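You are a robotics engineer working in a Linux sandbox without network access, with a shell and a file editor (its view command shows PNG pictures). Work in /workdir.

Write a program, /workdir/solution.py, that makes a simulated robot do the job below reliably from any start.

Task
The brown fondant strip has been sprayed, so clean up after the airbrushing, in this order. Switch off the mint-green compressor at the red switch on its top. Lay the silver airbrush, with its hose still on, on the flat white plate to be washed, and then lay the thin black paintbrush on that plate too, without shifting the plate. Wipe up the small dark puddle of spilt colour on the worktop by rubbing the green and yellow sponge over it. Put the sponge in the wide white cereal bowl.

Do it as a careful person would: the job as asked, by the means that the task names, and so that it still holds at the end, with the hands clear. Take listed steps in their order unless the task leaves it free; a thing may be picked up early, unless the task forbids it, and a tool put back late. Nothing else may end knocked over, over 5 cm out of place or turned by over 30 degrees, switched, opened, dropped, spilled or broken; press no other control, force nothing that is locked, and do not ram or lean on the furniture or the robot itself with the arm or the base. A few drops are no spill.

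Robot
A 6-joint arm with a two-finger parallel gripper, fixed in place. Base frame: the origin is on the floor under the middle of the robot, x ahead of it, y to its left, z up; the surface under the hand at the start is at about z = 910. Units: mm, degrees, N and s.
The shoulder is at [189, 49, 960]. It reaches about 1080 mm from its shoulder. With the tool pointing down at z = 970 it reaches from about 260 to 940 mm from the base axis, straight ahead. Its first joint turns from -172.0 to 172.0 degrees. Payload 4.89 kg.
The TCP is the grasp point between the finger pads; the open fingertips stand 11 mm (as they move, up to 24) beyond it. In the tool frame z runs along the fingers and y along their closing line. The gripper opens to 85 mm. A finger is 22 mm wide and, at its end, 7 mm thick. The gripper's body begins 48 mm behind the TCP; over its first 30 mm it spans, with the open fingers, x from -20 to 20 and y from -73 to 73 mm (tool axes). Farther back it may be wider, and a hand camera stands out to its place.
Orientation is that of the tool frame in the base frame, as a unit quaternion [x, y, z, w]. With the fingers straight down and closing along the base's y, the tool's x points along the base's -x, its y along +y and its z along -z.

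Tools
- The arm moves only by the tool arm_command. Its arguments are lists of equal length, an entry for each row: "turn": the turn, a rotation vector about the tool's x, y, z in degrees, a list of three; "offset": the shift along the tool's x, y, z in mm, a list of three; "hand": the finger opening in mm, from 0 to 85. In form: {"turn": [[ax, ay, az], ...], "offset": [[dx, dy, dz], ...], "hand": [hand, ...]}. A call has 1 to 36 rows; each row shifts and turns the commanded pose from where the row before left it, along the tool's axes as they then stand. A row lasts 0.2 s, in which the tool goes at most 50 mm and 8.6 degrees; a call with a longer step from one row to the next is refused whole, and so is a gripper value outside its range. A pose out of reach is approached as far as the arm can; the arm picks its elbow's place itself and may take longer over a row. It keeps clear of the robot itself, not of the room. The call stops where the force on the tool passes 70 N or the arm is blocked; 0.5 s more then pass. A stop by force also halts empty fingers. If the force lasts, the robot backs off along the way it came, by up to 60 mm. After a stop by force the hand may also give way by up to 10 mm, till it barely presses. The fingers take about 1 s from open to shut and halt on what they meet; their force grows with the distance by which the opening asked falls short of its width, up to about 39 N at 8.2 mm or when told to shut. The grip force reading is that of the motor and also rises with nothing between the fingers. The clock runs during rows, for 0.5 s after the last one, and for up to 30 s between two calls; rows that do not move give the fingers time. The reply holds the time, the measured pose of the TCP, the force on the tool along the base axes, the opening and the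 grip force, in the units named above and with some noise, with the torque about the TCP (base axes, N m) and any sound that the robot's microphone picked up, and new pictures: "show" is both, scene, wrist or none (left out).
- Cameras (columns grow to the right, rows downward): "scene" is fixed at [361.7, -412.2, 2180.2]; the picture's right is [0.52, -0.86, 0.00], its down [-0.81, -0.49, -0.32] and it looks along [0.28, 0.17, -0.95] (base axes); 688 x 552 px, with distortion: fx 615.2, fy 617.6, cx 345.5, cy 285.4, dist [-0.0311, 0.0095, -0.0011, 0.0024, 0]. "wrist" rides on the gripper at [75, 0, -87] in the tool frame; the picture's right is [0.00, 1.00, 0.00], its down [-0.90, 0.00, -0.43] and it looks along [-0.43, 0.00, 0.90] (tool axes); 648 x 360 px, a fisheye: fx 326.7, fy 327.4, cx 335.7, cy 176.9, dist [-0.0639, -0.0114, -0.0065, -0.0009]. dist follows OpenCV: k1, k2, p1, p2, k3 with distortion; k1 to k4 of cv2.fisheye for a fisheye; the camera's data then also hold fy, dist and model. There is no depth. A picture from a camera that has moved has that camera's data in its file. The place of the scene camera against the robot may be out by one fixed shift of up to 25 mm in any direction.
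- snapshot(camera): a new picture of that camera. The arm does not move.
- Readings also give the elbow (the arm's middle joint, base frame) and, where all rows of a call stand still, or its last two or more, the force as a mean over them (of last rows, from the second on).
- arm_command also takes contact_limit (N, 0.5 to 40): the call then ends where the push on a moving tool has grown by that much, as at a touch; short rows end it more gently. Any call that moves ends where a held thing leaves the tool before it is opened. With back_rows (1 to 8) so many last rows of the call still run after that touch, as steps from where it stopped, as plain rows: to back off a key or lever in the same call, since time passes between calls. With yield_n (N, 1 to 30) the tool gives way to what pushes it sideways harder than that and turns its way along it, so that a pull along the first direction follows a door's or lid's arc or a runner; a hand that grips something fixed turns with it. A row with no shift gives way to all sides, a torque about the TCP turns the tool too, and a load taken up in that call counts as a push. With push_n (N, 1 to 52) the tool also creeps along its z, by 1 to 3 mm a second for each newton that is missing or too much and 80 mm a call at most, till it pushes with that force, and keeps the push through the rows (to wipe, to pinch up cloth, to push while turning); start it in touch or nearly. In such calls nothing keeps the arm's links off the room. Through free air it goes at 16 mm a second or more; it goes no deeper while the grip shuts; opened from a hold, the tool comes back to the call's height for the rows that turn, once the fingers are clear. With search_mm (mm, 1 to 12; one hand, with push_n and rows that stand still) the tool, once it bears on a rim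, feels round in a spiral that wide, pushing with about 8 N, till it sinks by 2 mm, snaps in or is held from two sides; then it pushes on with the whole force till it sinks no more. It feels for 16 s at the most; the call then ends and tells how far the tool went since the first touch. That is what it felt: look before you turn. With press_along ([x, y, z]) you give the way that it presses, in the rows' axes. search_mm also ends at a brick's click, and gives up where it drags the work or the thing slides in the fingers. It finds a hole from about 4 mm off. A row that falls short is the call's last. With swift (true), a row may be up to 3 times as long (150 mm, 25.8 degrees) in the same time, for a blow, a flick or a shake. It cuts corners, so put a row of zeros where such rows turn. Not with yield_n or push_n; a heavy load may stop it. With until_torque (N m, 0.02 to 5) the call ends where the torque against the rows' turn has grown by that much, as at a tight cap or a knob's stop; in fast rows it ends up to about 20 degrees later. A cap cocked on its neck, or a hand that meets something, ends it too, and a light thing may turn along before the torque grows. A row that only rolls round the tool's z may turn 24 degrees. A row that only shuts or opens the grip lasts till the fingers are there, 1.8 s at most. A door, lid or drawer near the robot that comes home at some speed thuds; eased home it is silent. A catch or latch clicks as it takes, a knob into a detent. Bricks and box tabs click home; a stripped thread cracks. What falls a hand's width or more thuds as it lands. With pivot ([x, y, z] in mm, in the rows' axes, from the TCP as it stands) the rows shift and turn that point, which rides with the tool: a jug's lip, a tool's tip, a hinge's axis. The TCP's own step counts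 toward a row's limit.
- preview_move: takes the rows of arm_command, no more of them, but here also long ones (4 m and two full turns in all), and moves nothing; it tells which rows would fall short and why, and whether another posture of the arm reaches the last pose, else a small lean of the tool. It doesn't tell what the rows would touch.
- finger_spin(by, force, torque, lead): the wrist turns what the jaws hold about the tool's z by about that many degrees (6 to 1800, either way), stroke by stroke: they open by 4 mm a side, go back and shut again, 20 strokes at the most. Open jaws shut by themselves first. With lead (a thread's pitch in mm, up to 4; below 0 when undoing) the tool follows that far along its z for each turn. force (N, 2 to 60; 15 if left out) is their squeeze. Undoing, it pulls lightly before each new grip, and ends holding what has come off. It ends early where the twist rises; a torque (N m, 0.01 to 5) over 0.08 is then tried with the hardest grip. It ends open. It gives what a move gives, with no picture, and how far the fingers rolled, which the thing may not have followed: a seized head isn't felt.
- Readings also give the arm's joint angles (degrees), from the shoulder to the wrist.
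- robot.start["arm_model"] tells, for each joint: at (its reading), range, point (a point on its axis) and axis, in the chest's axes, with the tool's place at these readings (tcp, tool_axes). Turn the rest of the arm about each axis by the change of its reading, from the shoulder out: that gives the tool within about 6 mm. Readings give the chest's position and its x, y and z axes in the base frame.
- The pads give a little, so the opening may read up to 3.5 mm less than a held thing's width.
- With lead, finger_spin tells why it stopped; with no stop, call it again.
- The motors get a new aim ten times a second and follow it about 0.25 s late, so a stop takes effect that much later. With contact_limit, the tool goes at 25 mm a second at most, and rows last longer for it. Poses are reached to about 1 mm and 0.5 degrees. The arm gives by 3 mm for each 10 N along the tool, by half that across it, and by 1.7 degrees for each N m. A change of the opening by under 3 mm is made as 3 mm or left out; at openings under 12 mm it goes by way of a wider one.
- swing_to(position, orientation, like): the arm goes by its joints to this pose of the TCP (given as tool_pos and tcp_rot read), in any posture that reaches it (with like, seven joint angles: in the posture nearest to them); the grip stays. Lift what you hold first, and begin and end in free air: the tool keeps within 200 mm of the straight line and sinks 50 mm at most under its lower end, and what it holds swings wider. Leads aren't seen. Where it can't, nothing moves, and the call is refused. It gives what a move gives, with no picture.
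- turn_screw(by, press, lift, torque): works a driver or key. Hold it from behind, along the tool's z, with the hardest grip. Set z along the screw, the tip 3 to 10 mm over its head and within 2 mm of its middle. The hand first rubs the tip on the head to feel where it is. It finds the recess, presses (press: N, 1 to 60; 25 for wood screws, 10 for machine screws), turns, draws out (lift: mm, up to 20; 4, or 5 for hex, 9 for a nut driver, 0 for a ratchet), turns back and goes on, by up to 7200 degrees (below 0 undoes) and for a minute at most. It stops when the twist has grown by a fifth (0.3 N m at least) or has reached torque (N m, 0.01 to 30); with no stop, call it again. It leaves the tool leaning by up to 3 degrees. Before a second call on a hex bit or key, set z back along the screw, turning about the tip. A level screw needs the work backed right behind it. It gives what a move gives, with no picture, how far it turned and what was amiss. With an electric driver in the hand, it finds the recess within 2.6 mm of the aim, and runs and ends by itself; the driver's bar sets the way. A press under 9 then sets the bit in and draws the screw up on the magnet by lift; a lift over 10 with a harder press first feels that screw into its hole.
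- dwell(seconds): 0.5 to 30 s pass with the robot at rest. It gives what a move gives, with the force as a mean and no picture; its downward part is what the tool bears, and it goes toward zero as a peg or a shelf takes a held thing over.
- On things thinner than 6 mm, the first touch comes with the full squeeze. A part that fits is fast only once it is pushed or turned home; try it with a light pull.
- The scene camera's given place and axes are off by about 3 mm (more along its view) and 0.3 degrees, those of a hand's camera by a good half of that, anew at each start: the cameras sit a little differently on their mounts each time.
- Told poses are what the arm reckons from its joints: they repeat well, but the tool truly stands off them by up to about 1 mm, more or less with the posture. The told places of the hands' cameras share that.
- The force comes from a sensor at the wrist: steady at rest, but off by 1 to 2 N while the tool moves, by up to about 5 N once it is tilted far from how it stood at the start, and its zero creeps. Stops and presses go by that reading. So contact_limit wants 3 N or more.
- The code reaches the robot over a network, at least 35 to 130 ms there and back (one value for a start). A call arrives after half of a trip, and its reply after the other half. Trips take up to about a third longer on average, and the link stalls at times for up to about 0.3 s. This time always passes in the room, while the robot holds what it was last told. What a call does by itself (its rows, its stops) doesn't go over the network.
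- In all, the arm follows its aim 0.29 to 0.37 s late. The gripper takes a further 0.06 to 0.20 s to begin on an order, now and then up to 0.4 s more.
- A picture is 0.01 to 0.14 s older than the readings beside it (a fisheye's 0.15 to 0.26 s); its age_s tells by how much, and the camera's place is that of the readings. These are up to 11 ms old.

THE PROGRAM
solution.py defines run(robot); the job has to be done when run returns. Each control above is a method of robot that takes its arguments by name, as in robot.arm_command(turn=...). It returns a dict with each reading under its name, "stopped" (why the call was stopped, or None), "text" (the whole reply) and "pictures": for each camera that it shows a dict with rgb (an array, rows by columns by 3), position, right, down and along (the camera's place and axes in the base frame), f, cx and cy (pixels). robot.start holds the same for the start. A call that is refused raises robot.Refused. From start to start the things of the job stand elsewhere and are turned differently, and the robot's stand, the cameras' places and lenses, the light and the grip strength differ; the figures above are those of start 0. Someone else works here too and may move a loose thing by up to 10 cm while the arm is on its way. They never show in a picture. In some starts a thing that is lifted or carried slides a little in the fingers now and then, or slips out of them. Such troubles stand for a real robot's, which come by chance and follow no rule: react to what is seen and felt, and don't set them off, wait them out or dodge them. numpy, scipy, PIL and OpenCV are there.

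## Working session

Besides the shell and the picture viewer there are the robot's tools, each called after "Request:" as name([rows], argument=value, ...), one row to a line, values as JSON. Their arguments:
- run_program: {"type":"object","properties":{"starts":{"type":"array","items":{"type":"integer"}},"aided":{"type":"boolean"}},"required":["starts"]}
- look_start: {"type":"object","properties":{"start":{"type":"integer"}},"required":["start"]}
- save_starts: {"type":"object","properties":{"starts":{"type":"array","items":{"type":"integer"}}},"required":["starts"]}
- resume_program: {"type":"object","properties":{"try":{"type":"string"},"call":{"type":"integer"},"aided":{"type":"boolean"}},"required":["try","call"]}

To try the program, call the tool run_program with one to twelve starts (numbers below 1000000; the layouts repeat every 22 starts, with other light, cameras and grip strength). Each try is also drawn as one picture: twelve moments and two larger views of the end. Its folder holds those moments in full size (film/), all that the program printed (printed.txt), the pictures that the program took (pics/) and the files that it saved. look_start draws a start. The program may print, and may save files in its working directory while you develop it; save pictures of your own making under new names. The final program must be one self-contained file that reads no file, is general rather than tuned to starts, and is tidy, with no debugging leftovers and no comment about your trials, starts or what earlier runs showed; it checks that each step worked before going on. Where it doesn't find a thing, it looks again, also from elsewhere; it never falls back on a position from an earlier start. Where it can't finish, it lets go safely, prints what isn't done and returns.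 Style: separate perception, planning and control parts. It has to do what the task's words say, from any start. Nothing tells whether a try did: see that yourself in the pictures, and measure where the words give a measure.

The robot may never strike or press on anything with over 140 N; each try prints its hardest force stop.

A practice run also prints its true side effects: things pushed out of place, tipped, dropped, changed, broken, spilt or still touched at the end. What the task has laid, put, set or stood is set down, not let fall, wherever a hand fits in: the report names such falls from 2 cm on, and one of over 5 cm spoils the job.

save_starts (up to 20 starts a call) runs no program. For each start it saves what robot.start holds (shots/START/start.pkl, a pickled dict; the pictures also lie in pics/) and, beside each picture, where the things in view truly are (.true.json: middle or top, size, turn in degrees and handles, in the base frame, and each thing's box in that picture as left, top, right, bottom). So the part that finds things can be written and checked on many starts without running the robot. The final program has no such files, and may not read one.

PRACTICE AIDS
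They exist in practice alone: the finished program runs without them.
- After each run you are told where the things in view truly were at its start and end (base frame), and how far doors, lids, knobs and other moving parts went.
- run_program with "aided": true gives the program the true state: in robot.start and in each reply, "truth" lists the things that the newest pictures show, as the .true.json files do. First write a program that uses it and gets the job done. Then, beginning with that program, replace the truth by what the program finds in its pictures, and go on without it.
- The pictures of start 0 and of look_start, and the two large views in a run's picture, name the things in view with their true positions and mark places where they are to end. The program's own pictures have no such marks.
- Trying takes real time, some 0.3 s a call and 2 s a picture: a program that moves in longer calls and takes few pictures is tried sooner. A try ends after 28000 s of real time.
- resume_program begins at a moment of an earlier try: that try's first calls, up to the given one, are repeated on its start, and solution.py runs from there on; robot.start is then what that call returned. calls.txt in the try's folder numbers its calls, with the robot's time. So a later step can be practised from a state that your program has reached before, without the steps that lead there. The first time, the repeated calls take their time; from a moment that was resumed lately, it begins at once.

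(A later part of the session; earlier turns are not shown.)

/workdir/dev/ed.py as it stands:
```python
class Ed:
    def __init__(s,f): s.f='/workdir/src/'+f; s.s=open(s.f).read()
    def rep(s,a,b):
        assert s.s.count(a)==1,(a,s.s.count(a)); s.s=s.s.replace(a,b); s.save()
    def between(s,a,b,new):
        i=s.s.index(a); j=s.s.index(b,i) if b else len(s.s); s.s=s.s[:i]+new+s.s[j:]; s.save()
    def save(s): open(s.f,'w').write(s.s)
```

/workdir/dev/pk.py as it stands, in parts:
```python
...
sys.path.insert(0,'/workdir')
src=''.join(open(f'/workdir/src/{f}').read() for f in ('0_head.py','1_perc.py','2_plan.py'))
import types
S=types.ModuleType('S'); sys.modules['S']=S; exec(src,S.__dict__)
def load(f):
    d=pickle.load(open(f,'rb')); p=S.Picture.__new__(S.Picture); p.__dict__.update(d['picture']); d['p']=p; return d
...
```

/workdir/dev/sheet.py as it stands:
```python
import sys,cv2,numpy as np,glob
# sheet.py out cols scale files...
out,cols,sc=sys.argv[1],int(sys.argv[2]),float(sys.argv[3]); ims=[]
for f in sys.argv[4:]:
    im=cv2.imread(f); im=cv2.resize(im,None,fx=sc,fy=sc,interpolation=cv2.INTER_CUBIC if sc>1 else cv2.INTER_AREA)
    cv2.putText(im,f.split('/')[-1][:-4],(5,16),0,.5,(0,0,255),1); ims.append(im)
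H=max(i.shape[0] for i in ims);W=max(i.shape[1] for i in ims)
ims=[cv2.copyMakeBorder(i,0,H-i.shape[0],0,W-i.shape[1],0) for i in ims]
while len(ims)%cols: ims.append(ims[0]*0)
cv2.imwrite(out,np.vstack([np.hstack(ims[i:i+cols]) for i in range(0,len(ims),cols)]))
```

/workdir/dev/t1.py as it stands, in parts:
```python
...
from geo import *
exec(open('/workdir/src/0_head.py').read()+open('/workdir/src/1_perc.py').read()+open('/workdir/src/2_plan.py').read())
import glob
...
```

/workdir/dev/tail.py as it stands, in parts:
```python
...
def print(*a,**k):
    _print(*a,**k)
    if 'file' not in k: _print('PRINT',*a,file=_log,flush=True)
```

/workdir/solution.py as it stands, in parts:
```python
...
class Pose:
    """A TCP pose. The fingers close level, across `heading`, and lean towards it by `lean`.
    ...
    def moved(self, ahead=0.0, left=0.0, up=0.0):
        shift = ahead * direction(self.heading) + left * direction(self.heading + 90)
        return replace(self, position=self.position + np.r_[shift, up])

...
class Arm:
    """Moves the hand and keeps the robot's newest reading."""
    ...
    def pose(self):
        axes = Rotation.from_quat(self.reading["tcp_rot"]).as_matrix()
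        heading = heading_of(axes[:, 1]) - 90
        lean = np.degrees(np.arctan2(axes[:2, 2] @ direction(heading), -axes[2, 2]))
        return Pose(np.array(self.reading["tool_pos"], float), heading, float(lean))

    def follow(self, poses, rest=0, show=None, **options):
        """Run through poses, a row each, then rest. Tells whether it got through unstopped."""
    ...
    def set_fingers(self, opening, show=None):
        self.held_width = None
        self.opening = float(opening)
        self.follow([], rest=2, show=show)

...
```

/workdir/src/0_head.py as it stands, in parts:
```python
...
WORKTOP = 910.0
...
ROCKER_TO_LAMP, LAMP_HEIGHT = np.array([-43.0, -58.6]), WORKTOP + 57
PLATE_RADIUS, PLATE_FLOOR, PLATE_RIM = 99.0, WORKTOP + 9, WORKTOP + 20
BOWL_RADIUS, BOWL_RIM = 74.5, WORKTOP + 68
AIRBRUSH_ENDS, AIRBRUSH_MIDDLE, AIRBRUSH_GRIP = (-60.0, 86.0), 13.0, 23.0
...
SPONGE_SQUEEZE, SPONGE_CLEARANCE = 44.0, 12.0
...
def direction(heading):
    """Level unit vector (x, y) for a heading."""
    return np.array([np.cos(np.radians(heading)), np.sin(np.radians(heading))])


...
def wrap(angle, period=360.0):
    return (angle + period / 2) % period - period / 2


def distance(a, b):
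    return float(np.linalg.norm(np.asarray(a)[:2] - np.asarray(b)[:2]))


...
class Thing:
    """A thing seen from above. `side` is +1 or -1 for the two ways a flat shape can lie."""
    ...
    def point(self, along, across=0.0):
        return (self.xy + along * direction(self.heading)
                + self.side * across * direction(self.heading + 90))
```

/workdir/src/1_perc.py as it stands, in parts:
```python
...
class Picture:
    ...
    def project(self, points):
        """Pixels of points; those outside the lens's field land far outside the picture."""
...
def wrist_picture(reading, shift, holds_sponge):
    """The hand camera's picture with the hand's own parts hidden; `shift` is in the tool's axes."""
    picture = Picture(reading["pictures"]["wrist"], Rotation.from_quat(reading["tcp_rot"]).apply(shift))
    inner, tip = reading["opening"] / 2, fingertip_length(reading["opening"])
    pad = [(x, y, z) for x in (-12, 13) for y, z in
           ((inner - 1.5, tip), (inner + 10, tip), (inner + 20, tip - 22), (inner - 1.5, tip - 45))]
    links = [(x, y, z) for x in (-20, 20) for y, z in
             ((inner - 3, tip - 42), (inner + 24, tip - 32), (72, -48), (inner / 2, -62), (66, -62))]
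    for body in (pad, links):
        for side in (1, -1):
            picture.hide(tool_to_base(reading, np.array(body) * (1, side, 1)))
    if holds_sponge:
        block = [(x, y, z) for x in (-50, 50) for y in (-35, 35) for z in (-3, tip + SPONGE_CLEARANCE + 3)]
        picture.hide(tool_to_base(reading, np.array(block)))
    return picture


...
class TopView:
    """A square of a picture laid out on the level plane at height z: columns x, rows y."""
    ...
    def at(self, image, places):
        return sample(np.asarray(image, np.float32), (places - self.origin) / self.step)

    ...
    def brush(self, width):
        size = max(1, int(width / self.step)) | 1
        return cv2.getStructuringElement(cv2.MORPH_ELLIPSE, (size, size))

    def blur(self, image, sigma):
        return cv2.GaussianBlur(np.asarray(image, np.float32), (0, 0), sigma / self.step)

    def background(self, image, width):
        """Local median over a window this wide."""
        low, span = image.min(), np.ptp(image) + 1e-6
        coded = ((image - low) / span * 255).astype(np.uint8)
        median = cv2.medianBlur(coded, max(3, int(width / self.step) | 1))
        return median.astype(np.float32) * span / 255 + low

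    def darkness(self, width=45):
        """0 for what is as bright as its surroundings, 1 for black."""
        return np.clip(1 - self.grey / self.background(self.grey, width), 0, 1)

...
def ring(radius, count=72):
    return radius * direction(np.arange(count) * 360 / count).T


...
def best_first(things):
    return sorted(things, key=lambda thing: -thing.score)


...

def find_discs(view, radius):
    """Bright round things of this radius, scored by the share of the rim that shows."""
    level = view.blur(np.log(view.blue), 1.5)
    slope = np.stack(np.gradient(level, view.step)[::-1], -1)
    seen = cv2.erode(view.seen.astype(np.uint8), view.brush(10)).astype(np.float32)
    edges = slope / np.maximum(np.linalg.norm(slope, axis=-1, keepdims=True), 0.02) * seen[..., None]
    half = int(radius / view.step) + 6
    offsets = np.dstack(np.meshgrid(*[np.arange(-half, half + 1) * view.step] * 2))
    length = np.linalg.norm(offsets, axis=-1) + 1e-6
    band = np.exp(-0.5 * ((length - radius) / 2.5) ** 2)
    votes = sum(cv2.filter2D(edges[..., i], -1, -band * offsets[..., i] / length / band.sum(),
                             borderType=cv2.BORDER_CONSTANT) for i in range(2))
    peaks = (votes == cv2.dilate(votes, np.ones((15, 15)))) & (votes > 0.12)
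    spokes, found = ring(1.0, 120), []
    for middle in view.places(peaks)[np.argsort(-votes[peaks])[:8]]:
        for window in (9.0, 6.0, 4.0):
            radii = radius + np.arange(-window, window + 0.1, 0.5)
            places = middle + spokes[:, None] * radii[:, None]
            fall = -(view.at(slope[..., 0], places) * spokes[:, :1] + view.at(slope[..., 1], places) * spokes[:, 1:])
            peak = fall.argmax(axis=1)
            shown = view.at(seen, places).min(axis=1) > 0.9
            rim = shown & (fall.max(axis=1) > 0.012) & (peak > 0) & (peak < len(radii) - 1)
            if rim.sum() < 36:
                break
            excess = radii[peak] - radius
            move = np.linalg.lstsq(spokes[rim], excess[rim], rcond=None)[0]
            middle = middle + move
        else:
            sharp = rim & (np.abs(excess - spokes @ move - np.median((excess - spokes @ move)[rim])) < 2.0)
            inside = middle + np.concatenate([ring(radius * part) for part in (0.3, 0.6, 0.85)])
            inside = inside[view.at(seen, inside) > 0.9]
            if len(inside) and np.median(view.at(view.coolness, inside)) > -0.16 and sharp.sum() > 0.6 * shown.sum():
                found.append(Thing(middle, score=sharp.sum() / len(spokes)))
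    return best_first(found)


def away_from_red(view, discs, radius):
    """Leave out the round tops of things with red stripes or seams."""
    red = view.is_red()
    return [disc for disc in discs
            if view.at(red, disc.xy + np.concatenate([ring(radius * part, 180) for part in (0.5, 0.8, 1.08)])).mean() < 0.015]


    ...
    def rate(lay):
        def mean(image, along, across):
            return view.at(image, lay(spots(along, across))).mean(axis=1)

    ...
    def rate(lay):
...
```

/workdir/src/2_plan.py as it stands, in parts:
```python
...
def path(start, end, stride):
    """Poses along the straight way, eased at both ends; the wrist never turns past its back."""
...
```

View /workdir/view/a.png

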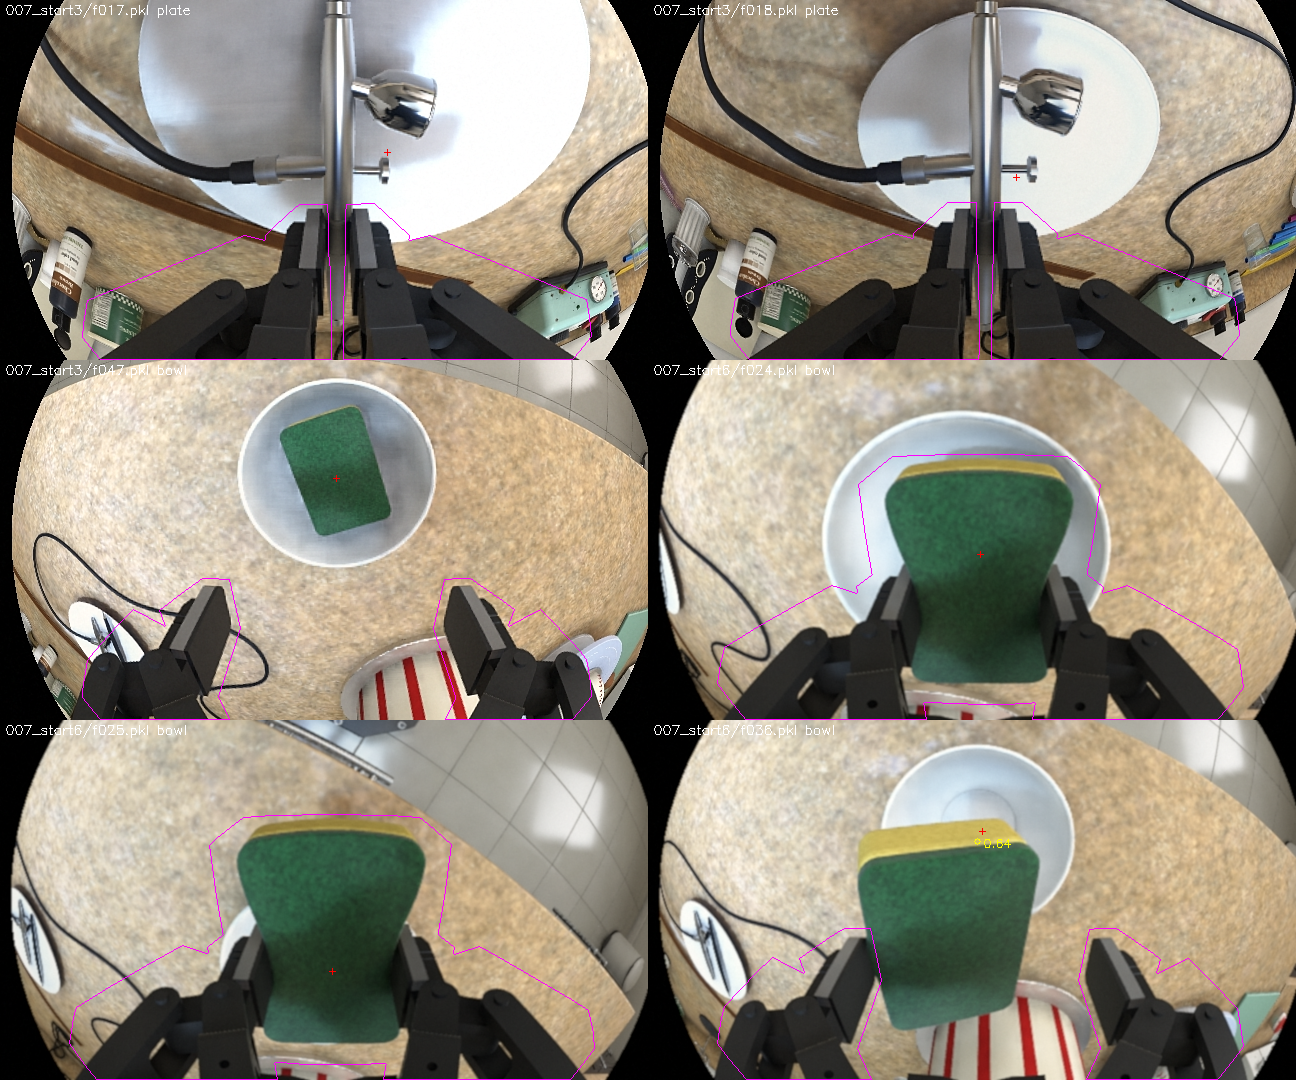

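```bash
cd /workdir; cat > dev/ev.py <<'EOF'
# offline evaluation on the finds saved in runs: ev.py kind [glob...] ; prints the bad cases
import sys,glob,numpy as np,time
sys.path.insert(0,'/workdir/dev')
from pk import S,load
from multiprocessing import Pool
NAMES={'switch':'compressor switch','plate':'side plate','airbrush':'airbrush','paintbrush':'fine paintbrush','sponge':'sponge','bowl':'small bowl'}
kind=sys.argv[1]
def one(f):
    d=load(f); p=d['p']
    if d['kind']!=kind or not p.fisheye or d['near'] is None or NAMES[kind] not in d['truth']: return
    t=d['truth'][NAMES[kind]]; c3=np.array(t.get('centre',t.get('top'))); c=c3[:2]
    if kind=='airbrush': c=S.Thing(c,t['yaw']+12).point(-14,5.5)
    if S.distance(c,d['near'])>110: return
    o=dict(d['o'])
    if kind in('airbrush','paintbrush'): o['rests_on']=919. if c3[2]>921 else 910.
    r=getattr(S,'find_'+kind)(p,d['near'],d['reach'],**o)
    def ok(x):
        if kind=='airbrush': return S.distance(x.xy,c)<14 and abs(S.wrap(x.heading-t['yaw']-14.6))<10
        if kind=='paintbrush': return S.distance(x.xy,c)<40 and abs(S.wrap(x.heading-t['yaw'],180))<10
        return S.distance(x.xy,c)<14
    g=[x for x in r if ok(x)]; b=[x for x in r if not ok(x)]
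    e=(0,0,0)
    if g:
        x=g[0]; e=((x.xy-c)@S.direction(x.heading),(x.xy-c)@S.direction(x.heading+90),S.wrap(x.heading-t.get('yaw',0)-(14.6 if kind=='airbrush' else 0),180) if 'brush' in kind else 0)
    return f[5:],g[0].score if g else 0,b[0].score if b else 0,e,c3[2],p.position[2]
if __name__=='__main__':
    fs=sorted(f for g in (sys.argv[3:] or ['*']) for f in glob.glob(f'runs/{g}/f*.pkl'))
    res=[r for r in Pool(8).map(one,fs) if r]
    n=int(sys.argv[2])
    print(len(res),'true pct',np.percentile([r[1] for r in res],[0,5,25,50,100]).round(2),'false max',np.percentile([r[2] for r in res],[50,90,100]).round(2),'err mean/sd',np.mean([r[3] for r in res if r[1]],0).round(1),np.std([r[3] for r in res if r[1]],0).round(1))
    for r in sorted(res,key=lambda r:r[1]-r[2])[:n]: print(r[0],'%.2f %.2f'%r[1:3],np.round(r[3],1),r[4],round(r[5]))
EOF
nproc; cat > /tmp/e3.py <<'EOF'
import sys; sys.path.insert(0,'dev')
from ed import Ed
e=Ed('1_perc.py')
e.between('def find_discs','def away_from_red','''def find_discs(view, radius):
    """White round things of this radius, scored by the share of the rim that shows."""
    level = view.blur(np.clip(view.coolness, -0.5, 0) + 0.4 * np.log(view.blue), 1.5)
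    slope = np.stack(np.gradient(level, view.step)[::-1], -1)
    seen = cv2.erode(view.seen.astype(np.uint8), view.brush(7)).astype(np.float32)
    edges = slope / np.maximum(np.linalg.norm(slope, axis=-1, keepdims=True), 0.03) * seen[..., None]
    half = int(radius / view.step) + 6
    offsets = np.dstack(np.meshgrid(*[np.arange(-half, half + 1) * view.step] * 2))
    length = np.linalg.norm(offsets, axis=-1) + 1e-6
    band = np.exp(-0.5 * ((length - radius) / 2.5) ** 2)
    votes = sum(cv2.filter2D(edges[..., i], -1, -band * offsets[..., i] / length / band.sum(),
                             borderType=cv2.BORDER_CONSTANT) for i in range(2))
    peaks = (votes == cv2.dilate(votes, np.ones((15, 15)))) & (votes > 0.1)
    spokes, found = ring(1.0, 120), []
    for middle in view.places(peaks)[np.argsort(-votes[peaks])[:8]]:
        for window in (9.0, 6.0, 4.0, 4.0):
            radii = radius + np.arange(-window, window + 0.1, 0.5)
            places = middle + spokes[:, None] * radii[:, None]
            fall = -(view.at(slope[..., 0], places) * spokes[:, :1] + view.at(slope[..., 1], places) * spokes[:, 1:])
            peak = fall.argmax(axis=1)
            shown = view.at(seen, middle + radius * spokes) > 0.9
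            rim = shown & (fall.max(axis=1) > 0.018) & (peak > 0) & (peak < len(radii) - 1)
            if rim.sum() < 30:
                break
            excess, weights = radii[peak] - radius, rim.astype(float)
            for _ in range(4):
                move = np.linalg.lstsq(spokes * weights[:, None], excess * weights, rcond=None)[0]
                misfit = excess - spokes @ move
                misfit -= np.clip(np.median(misfit[rim]), -2, 2)
                weights = rim / np.hypot(1, misfit / 1.5)
            middle = middle + move
        else:
            sharp = rim & (np.abs(misfit) < 2.2)
            inside = view.at(view.coolness, middle + 0.87 * radius * spokes[sharp])
            if sharp.sum() > max(28, 0.55 * shown.sum()) and np.median(inside) > -0.16:
                found.append(Thing(middle, score=sharp.sum() / len(spokes)))
    return best_first(found)


''')
e.rep("for x in (-50, 50) for y in (-35, 35) for z in (-3, tip + SPONGE_CLEARANCE + 3)]","for x in (-48, 48) for y in (-32, 32) for z in (2, tip + SPONGE_CLEARANCE)]")
EOF
python3 dev/ev.py plate 3; python3 dev/ev.py bowl 3; python3 /tmp/e3.py; python3 dev/ev.py plate 6; python3 dev/ev.py bowl 8
```

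```text
2
57 true pct [0.   0.   0.37 0.66 1.  ] false max [0. 0. 0.] err mean/sd [-2.2  0.3  0. ] [2.2 1.2 0. ]
007_start3/f012.pkl 0.00 0.00 [0 0 0] 920.0 1031
007_start3/f014.pkl 0.00 0.00 [0 0 0] 920.0 1032
007_start3/f015.pkl 0.00 0.00 [0 0 0] 920.0 1076
34 true pct [0.   0.   0.   0.45 1.  ] false max [0. 0. 0.] err mean/sd [-2.1 -0.5  0. ] [1.3 1.6 0. ]
007_start3/f047.pkl 0.00 0.00 [0 0 0] 918.0 1214
007_start3/f058.pkl 0.00 0.00 [0 0 0] 918.0 1214
007_start3/f069.pkl 0.00 0.00 [0 0 0] 918.0 1215
57 true pct [0.   0.   0.28 0.42 0.98] false max [0.   0.   0.25] err mean/sd [-2.6  0.7  0. ] [2.8 2.  0. ]
007_start1/f016.pkl 0.00 0.00 [0 0 0] 920.0 999
007_start3/f013.pkl 0.00 0.00 [0 0 0] 920.0 1076
007_start3/f017.pkl 0.00 0.00 [0 0 0] 920.0 1030
007_start3/f018.pkl 0.00 0.00 [0 0 0] 920.0 1076
007_start3/f021.pkl 0.00 0.00 [0 0 0] 920.0 1076
007_start3/f030.pkl 0.00 0.00 [0 0 0] 920.0 1069
34 true pct [0.   0.   0.49 0.63 1.  ] false max [0. 0. 0.] err mean/sd [-2.2 -0.7  0. ] [1.1 1.6 0. ]
007_start6/f025.pkl 0.00 0.00 [0 0 0] 918.0 1159
007_start6/f028.pkl 0.00 0.00 [0 0 0] 918.0 1160
007_start6/f031.pkl 0.00 0.00 [0 0 0] 918.0 1159
007_start6/f034.pkl 0.00 0.00 [0 0 0] 918.0 1160
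007_start1/f030.pkl 0.40 0.00 [ 0.4 -2.8  0. ] 918.0 1113
007_start3/f046.pkl 0.43 0.00 [-5.5 -1.5  0. ] 918.0 1114
007_start6/f024.pkl 0.47 0.00 [-1.7 -2.2  0. ] 918.0 1115
007_start6/f030.pkl 0.47 0.00 [-1.9 -2.   0. ] 918.0 1114
```

```bash
cd /workdir; cat > /tmp/d1.py <<'EOF'
import sys; sys.path.insert(0,'dev')
from pk import *
ims=[]
for f in sys.argv[1:]:
    d=load('runs/'+f); p=d['p']; t=d['truth']['side plate']['centre']
    v=S.TopView(p,t[:2],130,930,0.8); im=np.dstack([v.blue,v.green,v.red]).clip(0,255).astype(np.uint8)
    level=v.blur(np.clip(v.coolness,-.5,0)+.4*np.log(v.blue),1.5)
    c=tuple(((np.array(t[:2])-v.origin)/v.step).round().astype(int).tolist())
    for a in range(0,360,10): cv2.circle(im,tuple((c+S.direction(a)*99/.8).round().astype(int).tolist()),1,(0,0,255))
    l=cv2.cvtColor(((level-1.2)*230).clip(0,255).astype(np.uint8),cv2.COLOR_GRAY2BGR)
    ims.append(np.vstack([im,l])); print(f,[(x.xy.round(1),x.score) for x in S.find_discs(S.TopView(p,d['near'],d['reach']+99,930,1.5),99)],t)
cv2.imwrite('view/a.png',np.hstack(ims))
EOF
python3 /tmp/d1.py 007_start3/f018.pkl 007_start3/f017.pkl 007_start1/f016.pkl 007_start5/f009.pkl
```

```text
007_start3/f018.pkl [] [749.0, -305.0, 920.0]
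007_start3/f017.pkl [] [749.0, -305.0, 920.0]
007_start1/f016.pkl [] [831.0, 259.0, 920.0]
007_start5/f009.pkl [] [803.0, -283.0, 920.0]
```

View /workdir/view/a.png

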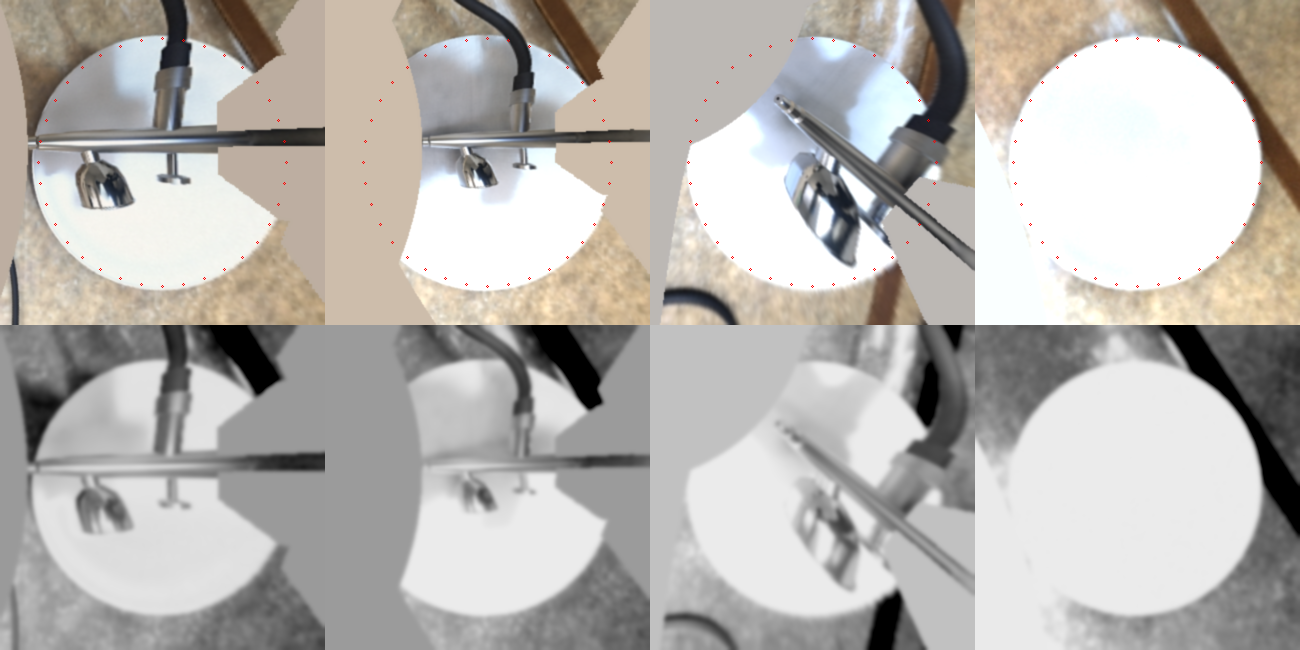

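```bash
cd /workdir; cat > /tmp/e4.py <<'EOF'
import sys; sys.path.insert(0,'dev')
from ed import Ed
e=Ed('1_perc.py')
e.between('        for window in (9.0','            inside = view.at','''        growth = 0.0
        for window in (9.0, 6.0, 4.0, 4.0):
            radii = radius + growth + np.arange(-window, window + 0.1, 0.5)
            places = middle + spokes[:, None] * radii[:, None]
            fall = -(view.at(slope[..., 0], places) * spokes[:, :1] + view.at(slope[..., 1], places) * spokes[:, 1:])
            peak = fall.argmax(axis=1)
            shown = view.at(seen, middle + radius * spokes) > 0.9
            rim = shown & (fall.max(axis=1) > 0.014) & (peak > 0) & (peak < len(radii) - 1)
            if rim.sum() < 30:
                break
            excess, weights = radii[peak] - radius, rim.astype(float)
            for _ in range(6):
                move = np.linalg.lstsq(spokes * weights[:, None], (excess - growth) * weights, rcond=None)[0]
                growth = np.clip(np.median((excess - spokes @ move)[rim]), -3, 3)
                misfit = excess - spokes @ move - growth
                weights = rim / np.hypot(1, misfit / 1.5)
            middle = middle + move
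        else:
            sharp = rim & (np.abs(misfit) < 2.2)
''')
e=Ed('0_head.py')
e.rep('99.0, WORKTOP + 9','101.5, WORKTOP + 9'); e.rep('74.5, WORKTOP','75.5, WORKTOP')
EOF
python3 /tmp/e4.py; python3 dev/ev.py plate 6; python3 dev/ev.py bowl 7; cat dev/t1.py | head -40
```

```text
57 true pct [0.43 0.46 0.49 0.79 0.97] false max [0.   0.   0.28] err mean/sd [-1.8  0.1  0. ] [1.4 0.9 0. ]
007_start3/f034.pkl 0.50 0.27 [-2.2 -1.4  0. ] 920.0 1068
007_start2/f012.pkl 0.52 0.28 [-4.2  0.   0. ] 920.0 1029
007_start3/f036.pkl 0.50 0.24 [-1.8 -1.4  0. ] 920.0 1068
007_start4/f068.pkl 0.43 0.00 [-1.   0.9  0. ] 920.0 1066
007_start6/f017.pkl 0.44 0.00 [ 0.5 -2.1  0. ] 920.0 1070
007_start3/f033.pkl 0.45 0.00 [-0.9 -0.7  0. ] 920.0 1113
34 true pct [0.   0.   0.5  0.63 1.  ] false max [0. 0. 0.] err mean/sd [-1.4 -0.4  0. ] [1.3 0.9 0. ]
007_start6/f025.pkl 0.00 0.00 [0 0 0] 918.0 1159
007_start6/f028.pkl 0.00 0.00 [0 0 0] 918.0 1160
007_start6/f031.pkl 0.00 0.00 [0 0 0] 918.0 1159
007_start6/f034.pkl 0.00 0.00 [0 0 0] 918.0 1160
007_start1/f030.pkl 0.38 0.00 [-0.1 -0.6  0. ] 918.0 1113
007_start6/f024.pkl 0.44 0.00 [-0.3 -1.2  0. ] 918.0 1115
007_start6/f030.pkl 0.47 0.00 [-0.5 -1.3  0. ] 918.0 1114
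import sys,time
from geo import *
exec(open('/workdir/src/0_head.py').read()+open('/workdir/src/1_perc.py').read()+open('/workdir/src/2_plan.py').read())
import glob
ids=sorted(int(p.split('/')[-2]) for p in glob.glob('/workdir/shots/*/start.pkl'))
F={'sw':(find_switch,'compressor switch'),'pl':(find_plate,'side plate'),'bo':(find_bowl,'small bowl'),'sp':(find_sponge,'sponge'),'pu':(find_puddle,None),'air':(find_airbrush,'airbrush'),'br':(find_paintbrush,'fine paintbrush')}
cam=sys.argv[1]
for k in sys.argv[2].split(','):
    f,name=F[k]; out=[]; t0=time.time()
    for n in ids:
        s=load(n); t=truth(n); p,yaw=room(n); K=Kinematics(s); pic=scene_picture(s,K.links(K.joints(s))) if cam=='scene' else wrist_picture(s,wrist_camera_shift(s))
        r=[x for x in f(pic,np.array([500,0]),800) if np.linalg.norm(x.xy)<(1200 if k in('sw','air') else 1030)]
        if name:
            if name not in t: out.append(f'{n}:?'); continue
            c=np.array(t[name].get('centre',t[name].get('top')))[:2]
        else: c=Thing(p,yaw).point(-610,-290)
        lim=50 if name else 110
        good=[x.score for x in r if distance(x.xy,c)<lim]; bad=[x for x in r if distance(x.xy,c)>=lim]
        e=f'{n}:'+(f'{good[0]:.2f}' if good else 'MISS')
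        if good and cam=='wrist' and name: e+=f'/{min(distance(x.xy,c) for x in r):.0f}'
        if bad:
            d=bad[0].xy-p; e+=f'[!{bad[0].score:.2f}@{d@direction(yaw):.0f},{d@direction(yaw+90):.0f}]'
        out.append(e)
    print(k,f'{(time.time()-t0)/len(ids):.1f}s',' '.join(out))
```

```bash
cd /workdir; sed -i 's/wrist_picture(s,wrist_camera_shift(s))/wrist_picture(s,wrist_camera_shift(s),False)/' dev/t1.py; cd dev; python3 t1.py scene pl,bo; cd ..; cat > /tmp/d2.py <<'EOF'
import sys; sys.path.insert(0,'dev')
from pk import *
ims=[]
for f in sys.argv[1:]:
    d=load('runs/'+f); p=d['p']; t=d['truth']['airbrush']['centre']
    v=S.TopView(p,t[:2],110,t[2],1.0); im=np.dstack([v.blue,v.green,v.red]).clip(0,255).astype(np.uint8)
    g=lambda x: cv2.cvtColor((x*255).clip(0,255).astype(np.uint8),cv2.COLOR_GRAY2BGR)
    warm=v.background(v.coolness,45)-v.coolness
    L=np.log(v.grey); grad=np.hypot(*np.gradient(L,v.step))
    ims.append(np.vstack([im,g(v.darkness()/.3),g(warm/.12),g(v.blur(np.minimum(grad/.06,1),2))]))
cv2.imwrite('view/a.png',np.hstack(ims))
EOF
python3 /tmp/d2.py 007_start5/f016.pkl 007_start5/f020.pkl 007_start5/f021.pkl 007_start4/f033.pkl 007_start2/f014.pkl 007_start3/f024.pkl
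```

```text
pl 0.2s 0:1.00 1:0.93 2:0.99 3:0.97 4:0.98 5:1.00 6:1.00 7:1.00 8:0.99 9:1.00 10:0.98 11:1.00 12:1.00 13:0.97 14:0.97 15:0.97 16:1.00 17:0.97 19:0.97 20:1.00 21:0.99 22:0.99 23:1.00 24:1.00 25:0.99 26:0.99 27:1.00 28:0.98 29:1.00 30:1.00 31:0.98 32:0.98 33:0.98 34:1.00 35:0.99 36:0.98 37:0.93 38:0.97 39:0.98
bo 0.2s 0:1.00 1:1.00 2:0.76 3:0.43 4:0.54 5:0.80 6:0.96 7:0.53 8:1.00 9:0.59 10:0.82 11:1.00 12:1.00[!0.40@-864,-98] 13:1.00 14:1.00 15:1.00 16:0.37 17:1.00 19:0.53 20:1.00 21:0.98 22:1.00 23:1.00 24:1.00 25:0.92 26:1.00 27:0.78 28:MISS 29:1.00 30:1.00 31:0.50 32:0.57 33:1.00 34:0.72 35:0.56 36:0.58 37:1.00 38:1.00 39:0.42
```

View /workdir/view/a.png

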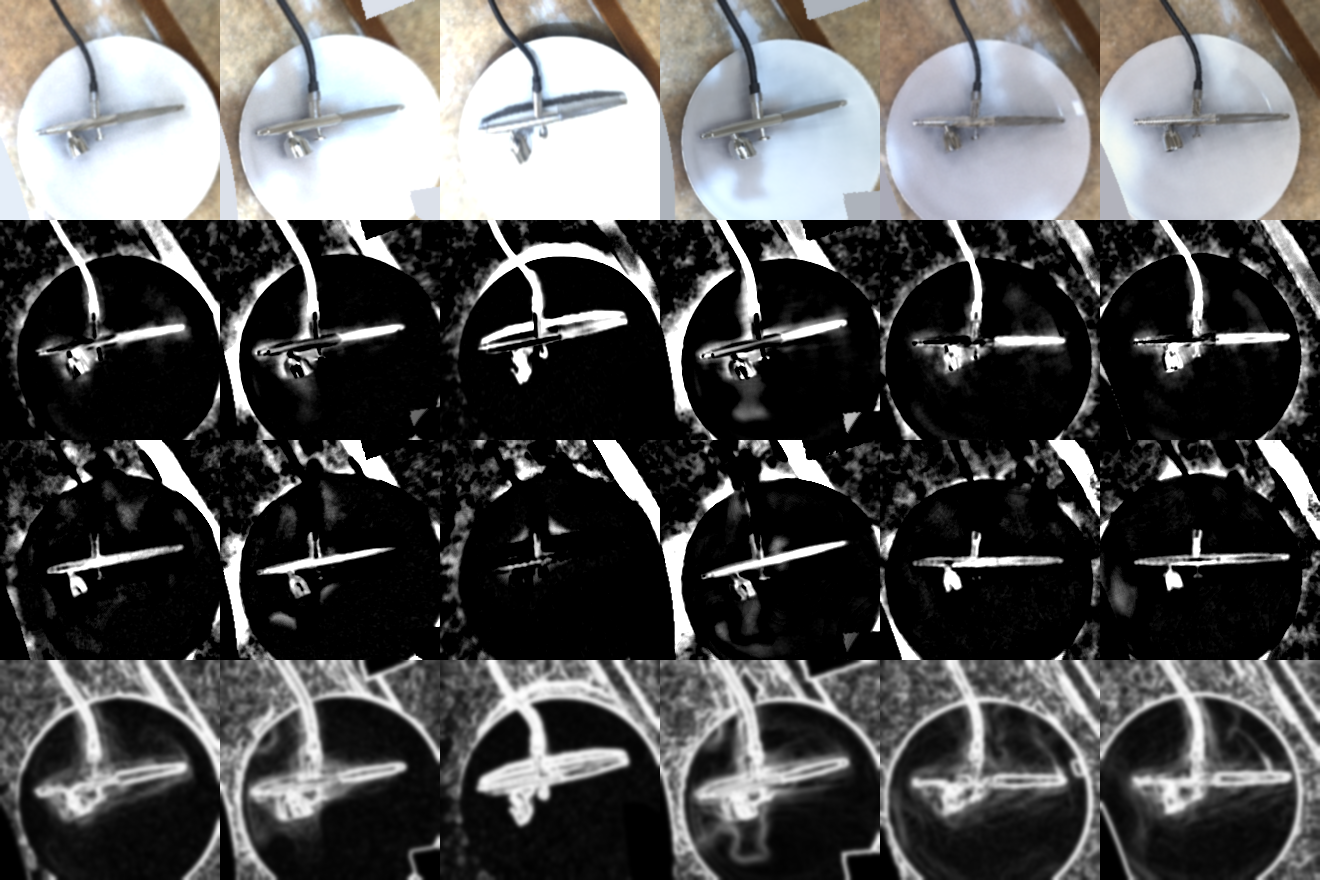

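```bash
cd /workdir; python3 dev/ev.py airbrush 0; cat > /tmp/e5.py <<'EOF'
import sys; sys.path.insert(0,'dev')
from ed import Ed
e=Ed('1_perc.py')
e.between('    cooler = (view.coolness - backdrop)','    def rate(lay)','''    cooler = (view.coolness - backdrop) / np.maximum(-0.5 * backdrop, 0.1)
    duller = np.maximum((backdrop - view.coolness) / 0.1, (dark - 0.1) / 0.3)
    not_hose = np.clip((0.78 - view.blur(dark, 1.5)) / 0.2, 0, 1)
    metal = view.blur(np.clip((1 - on_white) * cooler + on_white * duller, 0, 1) * not_hose * view.seen, 2.0)
    black = view.blur(np.clip(dark / 0.55, 0, 1), 1.5)

''')
EOF
python3 /tmp/e5.py;  python3 dev/ev.py airbrush 8; cd dev; python3 t1.py scene air
```

```text
63 true pct [0.   0.   0.   0.48 0.82] false max [0.38 0.47 0.53] err mean/sd [ 2.8  0.8 -0.1] [2.3 4.3 1.4]
63 true pct [0.46 0.53 0.63 0.68 0.83] false max [0.35 0.43 0.46] err mean/sd [ 1.9  2.1 -0.1] [1.9 3.2 0.6]
007_start5/f021.pkl 0.46 0.46 [  4.2 -11.4  -0.6] 926.0 1081
007_start5/f023.pkl 0.50 0.46 [  4.8 -12.   -0.6] 926.0 1082
007_start4/f036.pkl 0.51 0.43 [ 4.7 -4.6 -0.6] 926.0 1082
007_start4/f063.pkl 0.54 0.42 [ 4.8 -3.9 -0.6] 926.0 1083
007_start4/f034.pkl 0.55 0.42 [ 5.3 -5.  -0.6] 926.0 1083
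007_start4/f061.pkl 0.55 0.42 [ 5.8 -5.6 -1.1] 926.0 1081
007_start5/f022.pkl 0.53 0.35 [-2.9  2.8  0.2] 926.0 1082
006_start0/f014.pkl 0.55 0.37 [3.6 3.9 0.2] 926.0 1192
air 0.5s 0:0.80[!0.43@89,110] 1:MISS[!0.34@-223,-559] 2:0.86[!0.38@-37,307] 3:0.74[!0.43@117,131] 4:0.80[!0.39@-491,-501] 5:0.81[!0.43@-54,333] 6:0.72[!0.36@-436,-347] 7:0.84[!0.40@-221,-567] 8:0.70[!0.41@-68,327] 9:0.74[!0.37@-50,312] 10:0.81[!0.39@-108,-685] 11:0.83[!0.36@-98,242] 12:0.67[!0.37@-794,-47] 13:0.81[!0.35@-985,-180] 14:0.70[!0.34@-79,268] 15:0.69[!0.33@-144,548] 16:0.76[!0.34@-806,-229] 17:0.79[!0.41@-219,-568] 19:0.81[!0.37@-307,81] 20:0.80[!0.43@83,105] 21:0.79[!0.50@-246,-873] 22:0.80[!0.39@-13,248] 23:0.73[!0.35@-742,-57] 24:0.64[!0.38@-184,-863] 25:0.83[!0.36@-108,676] 26:0.78[!0.39@-244,-891] 27:0.73[!0.40@-70,332] 28:0.85[!0.43@98,129] 29:0.73[!0.36@-94,201] 30:0.83[!0.36@-30,218] 31:0.81[!0.42@-112,672] 32:0.71[!0.34@-1022,-214] 33:0.79[!0.33@-742,-182] 34:0.75[!0.32@-250,-870] 35:0.78[!0.38@-215,-564] 36:0.76[!0.39@-246,-856] 37:0.81[!0.37@-5,249] 38:0.76[!0.35@-108,240] 39:0.65[!0.37@-32,322]
```

```bash
cd /workdir; cat > /tmp/d3.py <<'EOF'
import sys,glob; sys.path.insert(0,'dev')
from pk import *
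ims=[]
for f in sorted(glob.glob('runs/00[67]*/f*.pkl')):
    d=load(f); p=d['p']
    if d['kind']!='paintbrush' or not p.fisheye or d['near'] is None: continue
    t=d['truth']['fine paintbrush']; T=S.Thing(np.array(t['centre'][:2]),t['yaw'])
    g=np.array([[np.r_[T.point(a,b),t['centre'][2]] for a in np.arange(-110,110,.35)] for b in np.arange(-12,12,.35)])
    im=cv2.remap(p.rgb[...,::-1].copy(),p.project(g),None,cv2.INTER_CUBIC); ims.append(im)
    for a in (-85,0,85): im[:6,int((a+110)/.35)]=(0,0,255)
    cv2.putText(im,f[8:],(2,10),0,.35,(255,0,0))
ims=ims[:24]; ims+= [ims[0]*0]*(len(ims)%2)
cv2.imwrite('view/a.png',np.vstack([np.hstack(ims[i:i+2]) for i in range(0,len(ims),2)]))
EOF
python3 /tmp/d3.py
```

```text
(no output)
```

View /workdir/view/a.png

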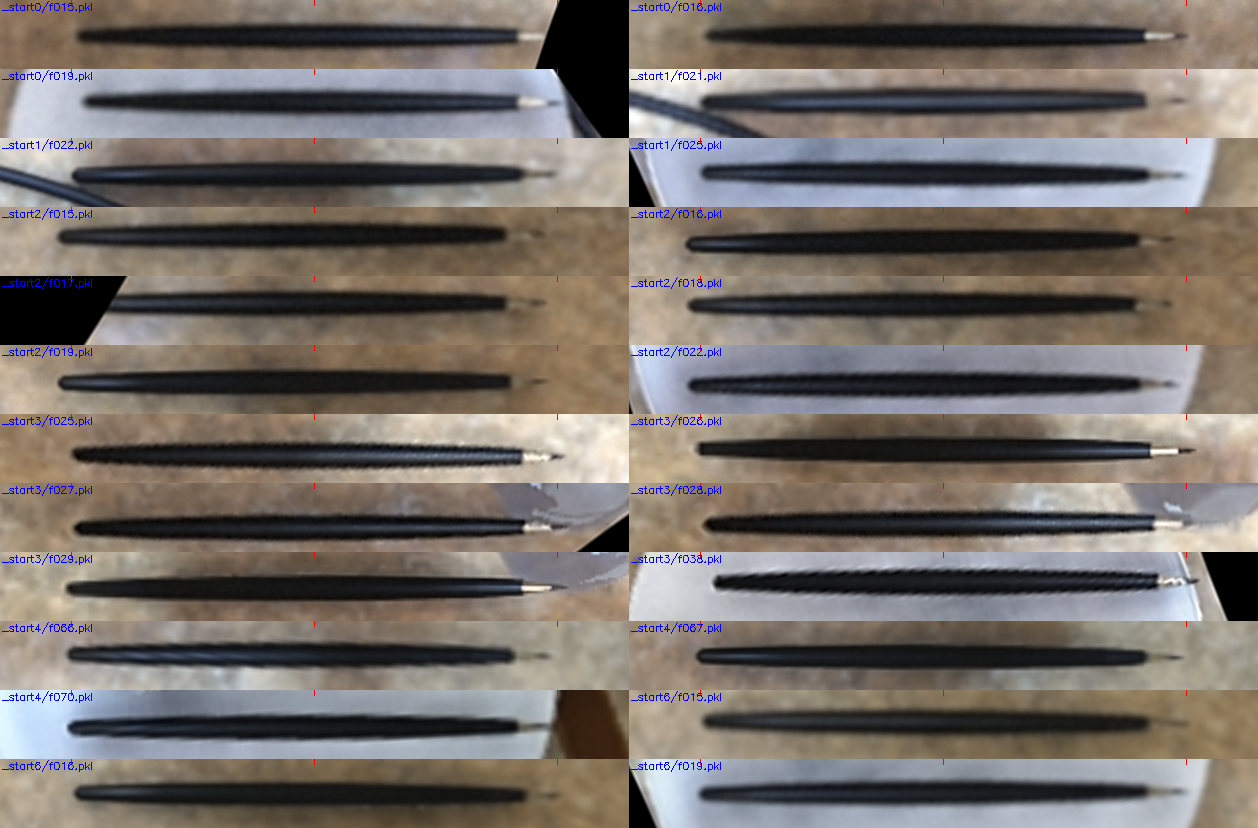

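```bash
cd /workdir; awk '$2>170 && $2<190' runs/007_start6/calls.txt; cat > /tmp/x1.py <<'EOF'
def run(robot):
    arm=Arm(robot); arm.opening=70.
    def st(tag):
        r=robot.dwell(seconds=0.5); r=robot.snapshot(camera='wrist'); arm.reading=r
        s=[t for t in r.get('truth') or [] if t['name']=='sponge']
        print(tag,r['tool_pos'],r['opening'],r['gripper_force'],r['ft_force'],s and s[0]['centre'])
    st('start')
    arm.opening=85.; arm.follow([],rest=3); st('85')
    p=arm.pose
    arm.move(p.moved(up=70),stride=10); st('up')
    arm.move(p.moved(up=10),stride=10); st('down')
    arm.set_fingers(50); st('regrip')
    arm.set_fingers(85); st('open')
    arm.move(p.moved(up=70),stride=10); st('up')
EOF
cat src/[0-3]_*.py /tmp/x1.py > solution.py
```

```text
61 172.7 s arm_command
62 176.7 s arm_command
63 179.0 s arm_command
64 181.1 s arm_command
65 183.9 s arm_command
66 185.1 s arm_command
67 186.9 s arm_command
68 188.2 s arm_command
69 189.4 s arm_command
```

Request:
resume_program(try="007_start6", call=64, aided=true)

```text
start 6: the program crashed; ended at 182 s after 2 calls; force stops 0; side effects: none; picture: runs/008_start6/film.png
truly, at the start (base frame, mm): compressor switch middle [1051.0, 44.0, 996.0], turned to 24.0 degrees (shut 0.0, open 24.0); airbrush middle [841.0, -573.0, 916.0], turned -81.0 degrees; side plate middle [741.0, -293.0, 920.0], turned 128.0 degrees; fine paintbrush middle [516.0, -621.0, 914.0], turned -111.0 degrees; sponge middle [445.0, -52.0, 926.0]; small bowl top [458.0, 113.0, 918.0], turned 116.0 degrees
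truly, at the end (base frame, mm): compressor switch middle [1051.0, 44.0, 996.0], turned to -0.0 degrees (shut 0.0, open 24.0); airbrush middle [735.0, -324.0, 925.0], turned -14.0 degrees; side plate middle [739.0, -294.0, 920.0], turned 126.0 degrees; fine paintbrush middle [745.0, -267.0, 928.0], turned 1.0 degrees; sponge middle [451.0, 114.0, 951.0]; cereal bowl middle [458.0, 113.0, 944.0], turned 116.0 degrees; top tool unit drawer middle [562.0, 15.0, 780.0], slid to 0.0 (shut 0.0, open 475.0); striped cake middle [745.0, 220.0, 991.0], turned -90.0 degrees; air hose middle [709.0, -228.0, 917.0]
truly, parts that move: compressor switch turns from 0 (shut) to 24 (open) degrees: 24 at the start, -0 to 24 on the way, -0 at the end; pressure dial turns from 0 (shut) to 180 (open) degrees: 90 at the start, 90 to 90 on the way, 90 at the end; brown colour flip lid turns from 0 (shut) to 165 (open) degrees: 104 at the start, 104 to 104 on the way, 104 at the end; stock cupboard drawer slides from 0 (shut) to 475 (open) mm: 0 at the start, 0 to 0 on the way, 0 at the end; top tool unit drawer slides from 0 (shut) to 475 (open) mm: 0 at the start, 0 to 0 on the way, 0 at the end; case lid turns from 0 (shut) to 115 (open) degrees: -0 at the start, -0 to -0 on the way, -0 at the end; second tool unit drawer slides from 0 (shut) to 475 (open) mm: 0 at the start, 0 to 0 on the way, 0 at the end
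Traceback (most recent call last):
  File "solution.py", line 854, in run
    st('start')
    ~~^^^^^^^^^
  File "solution.py", line 853, in st
    print(tag,r['tool_pos'],r['opening'],r['gripper_force'],r['ft_force'],s and s[0]['centre'])
              ~^^^^^^^^^^^^
KeyError: 'tool_pos'
```

```bash
cd /workdir; sed -i "s/r=robot.dwell(seconds=0.5); r=robot.snapshot(camera='wrist'); arm.reading=r/arm.follow([],rest=2,show='wrist'); r=arm.reading/" /tmp/x1.py; cat src/[0-3]_*.py /tmp/x1.py > solution.py
```

```text
(no output)
```

Request:
resume_program(try="007_start6", call=64, aided=true)

```text
start 6: the program ran to its end; ended at 203 s after 13 calls; force stops 0; side effects: none; picture: runs/009_start6/film.png
truly, at the start (base frame, mm): compressor switch middle [1051.0, 44.0, 996.0], turned to 24.0 degrees (shut 0.0, open 24.0); airbrush middle [841.0, -573.0, 916.0], turned -81.0 degrees; side plate middle [741.0, -293.0, 920.0], turned 128.0 degrees; fine paintbrush middle [516.0, -621.0, 914.0], turned -111.0 degrees; sponge middle [445.0, -52.0, 926.0]; small bowl top [458.0, 113.0, 918.0], turned 116.0 degrees
truly, at the end (base frame, mm): compressor switch middle [1051.0, 44.0, 996.0], turned to -0.0 degrees (shut 0.0, open 24.0); airbrush middle [735.0, -324.0, 925.0], turned -14.0 degrees; side plate middle [739.0, -294.0, 920.0], turned 126.0 degrees; fine paintbrush middle [745.0, -267.0, 928.0], turned 1.0 degrees; sponge middle [451.0, 115.0, 951.0]; small bowl top [458.0, 113.0, 918.0], turned 116.0 degrees; cereal bowl middle [458.0, 113.0, 944.0], turned 116.0 degrees; top tool unit drawer middle [562.0, 15.0, 780.0], slid to 0.0 (shut 0.0, open 475.0); striped cake middle [745.0, 220.0, 991.0], turned -90.0 degrees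; air hose middle [709.0, -228.0, 917.0]
truly, parts that move: compressor switch turns from 0 (shut) to 24 (open) degrees: 24 at the start, -0 to 24 on the way, -0 at the end; top tool unit drawer slides from 0 (shut) to 475 (open) mm: 0 at the start, 0 to 0 on the way, 0 at the end
start [448.1, 113.8, 956.5] 70.8 0.0 [0.0, -0.1, -0.2] [451.0, 114.0, 951.0]
85 [448.1, 113.8, 956.5] 85.1 0.0 [0.0, -0.3, -0.4] [451.0, 114.0, 951.0]
up [447.6, 113.3, 1024.8] 85.1 0.0 [0.2, -0.1, -0.6] [451.0, 114.0, 951.0]
down [448.0, 113.6, 966.3] 85.1 0.1 [0.4, -0.2, -0.1] [451.0, 114.0, 951.0]
regrip [448.0, 113.6, 966.6] 51.9 4.4 [1.0, -0.6, 0.8] [451.0, 115.0, 948.0]
open [448.0, 113.6, 966.6] 84.7 0.0 [0.7, -0.2, 0.0] [451.0, 115.0, 951.0]
up [448.3, 114.0, 1026.8] 84.7 0.0 [0.2, 0.2, -1.0] [451.0, 115.0, 951.0]
```

```bash
cd /workdir; ls runs/009_start6/pics | head; python3 dev/sheet.py view/a.png 2 1 $(ls runs/009_start6/pics/*wrist.png | head -4)
```

```text
091_wrist.json
091_wrist.png
093_wrist.json
093_wrist.png
095_wrist.json
095_wrist.png
098_wrist.json
098_wrist.png
100_wrist.json
100_wrist.png
```

View /workdir/view/a.png

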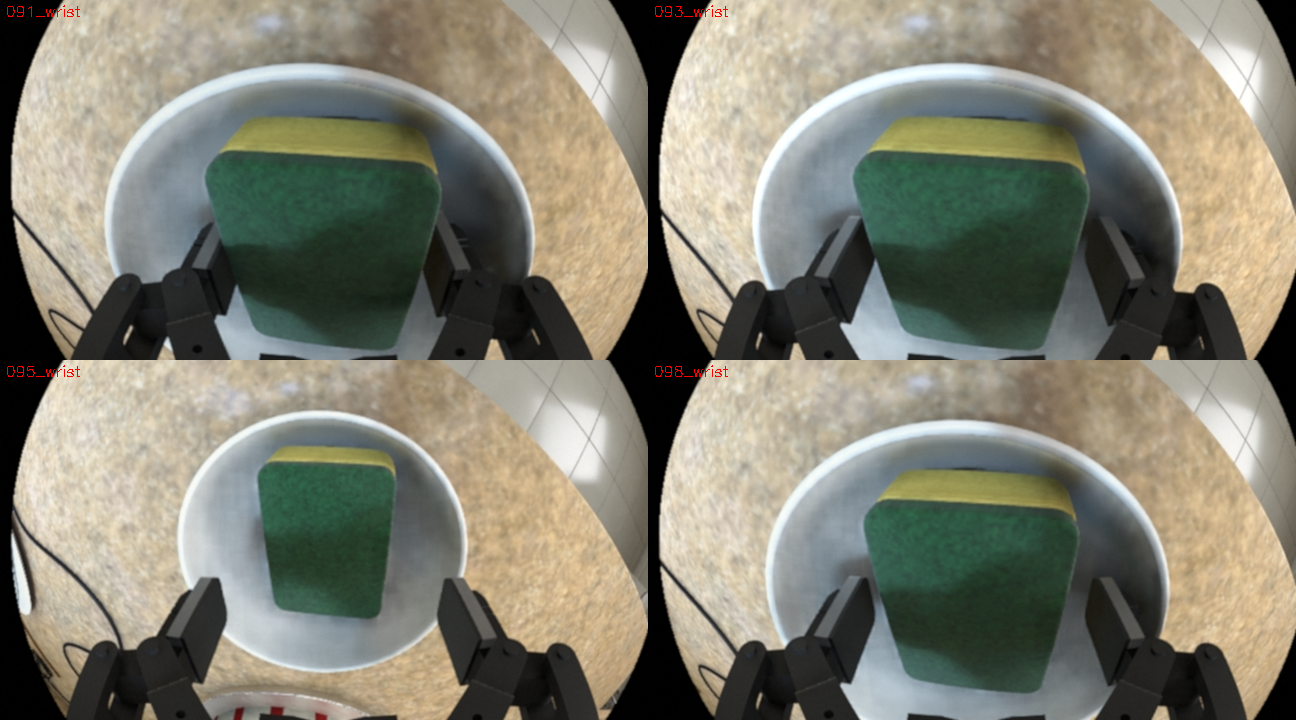

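```bash
cd /workdir; cat > /tmp/x1.py <<'EOF'
def run(robot):
    arm=Arm(robot); arm.opening=85.
    def st(tag):
        arm.follow([],rest=2,show='wrist'); r=arm.reading
        s=[t for t in r.get('truth') or [] if t['name']=='sponge']
        print(tag,r['tool_pos'],r['opening'],r['gripper_force'],r['ft_force'],s and s[0]['centre'])
    st('start')
    p=Pose(np.array([458,113,963.]),arm.pose.heading)
    arm.move(p.moved(up=50),stride=20)
    arm.follow(path(arm.pose,p,3),contact_limit=6); st('down')
    arm.set_fingers(48); st('regrip')
    arm.set_fingers(85); st('open')
    arm.move(p.moved(up=70),stride=10); st('up')
EOF
cat src/[0-3]_*.py /tmp/x1.py > solution.py
```

```text
(no output)
```

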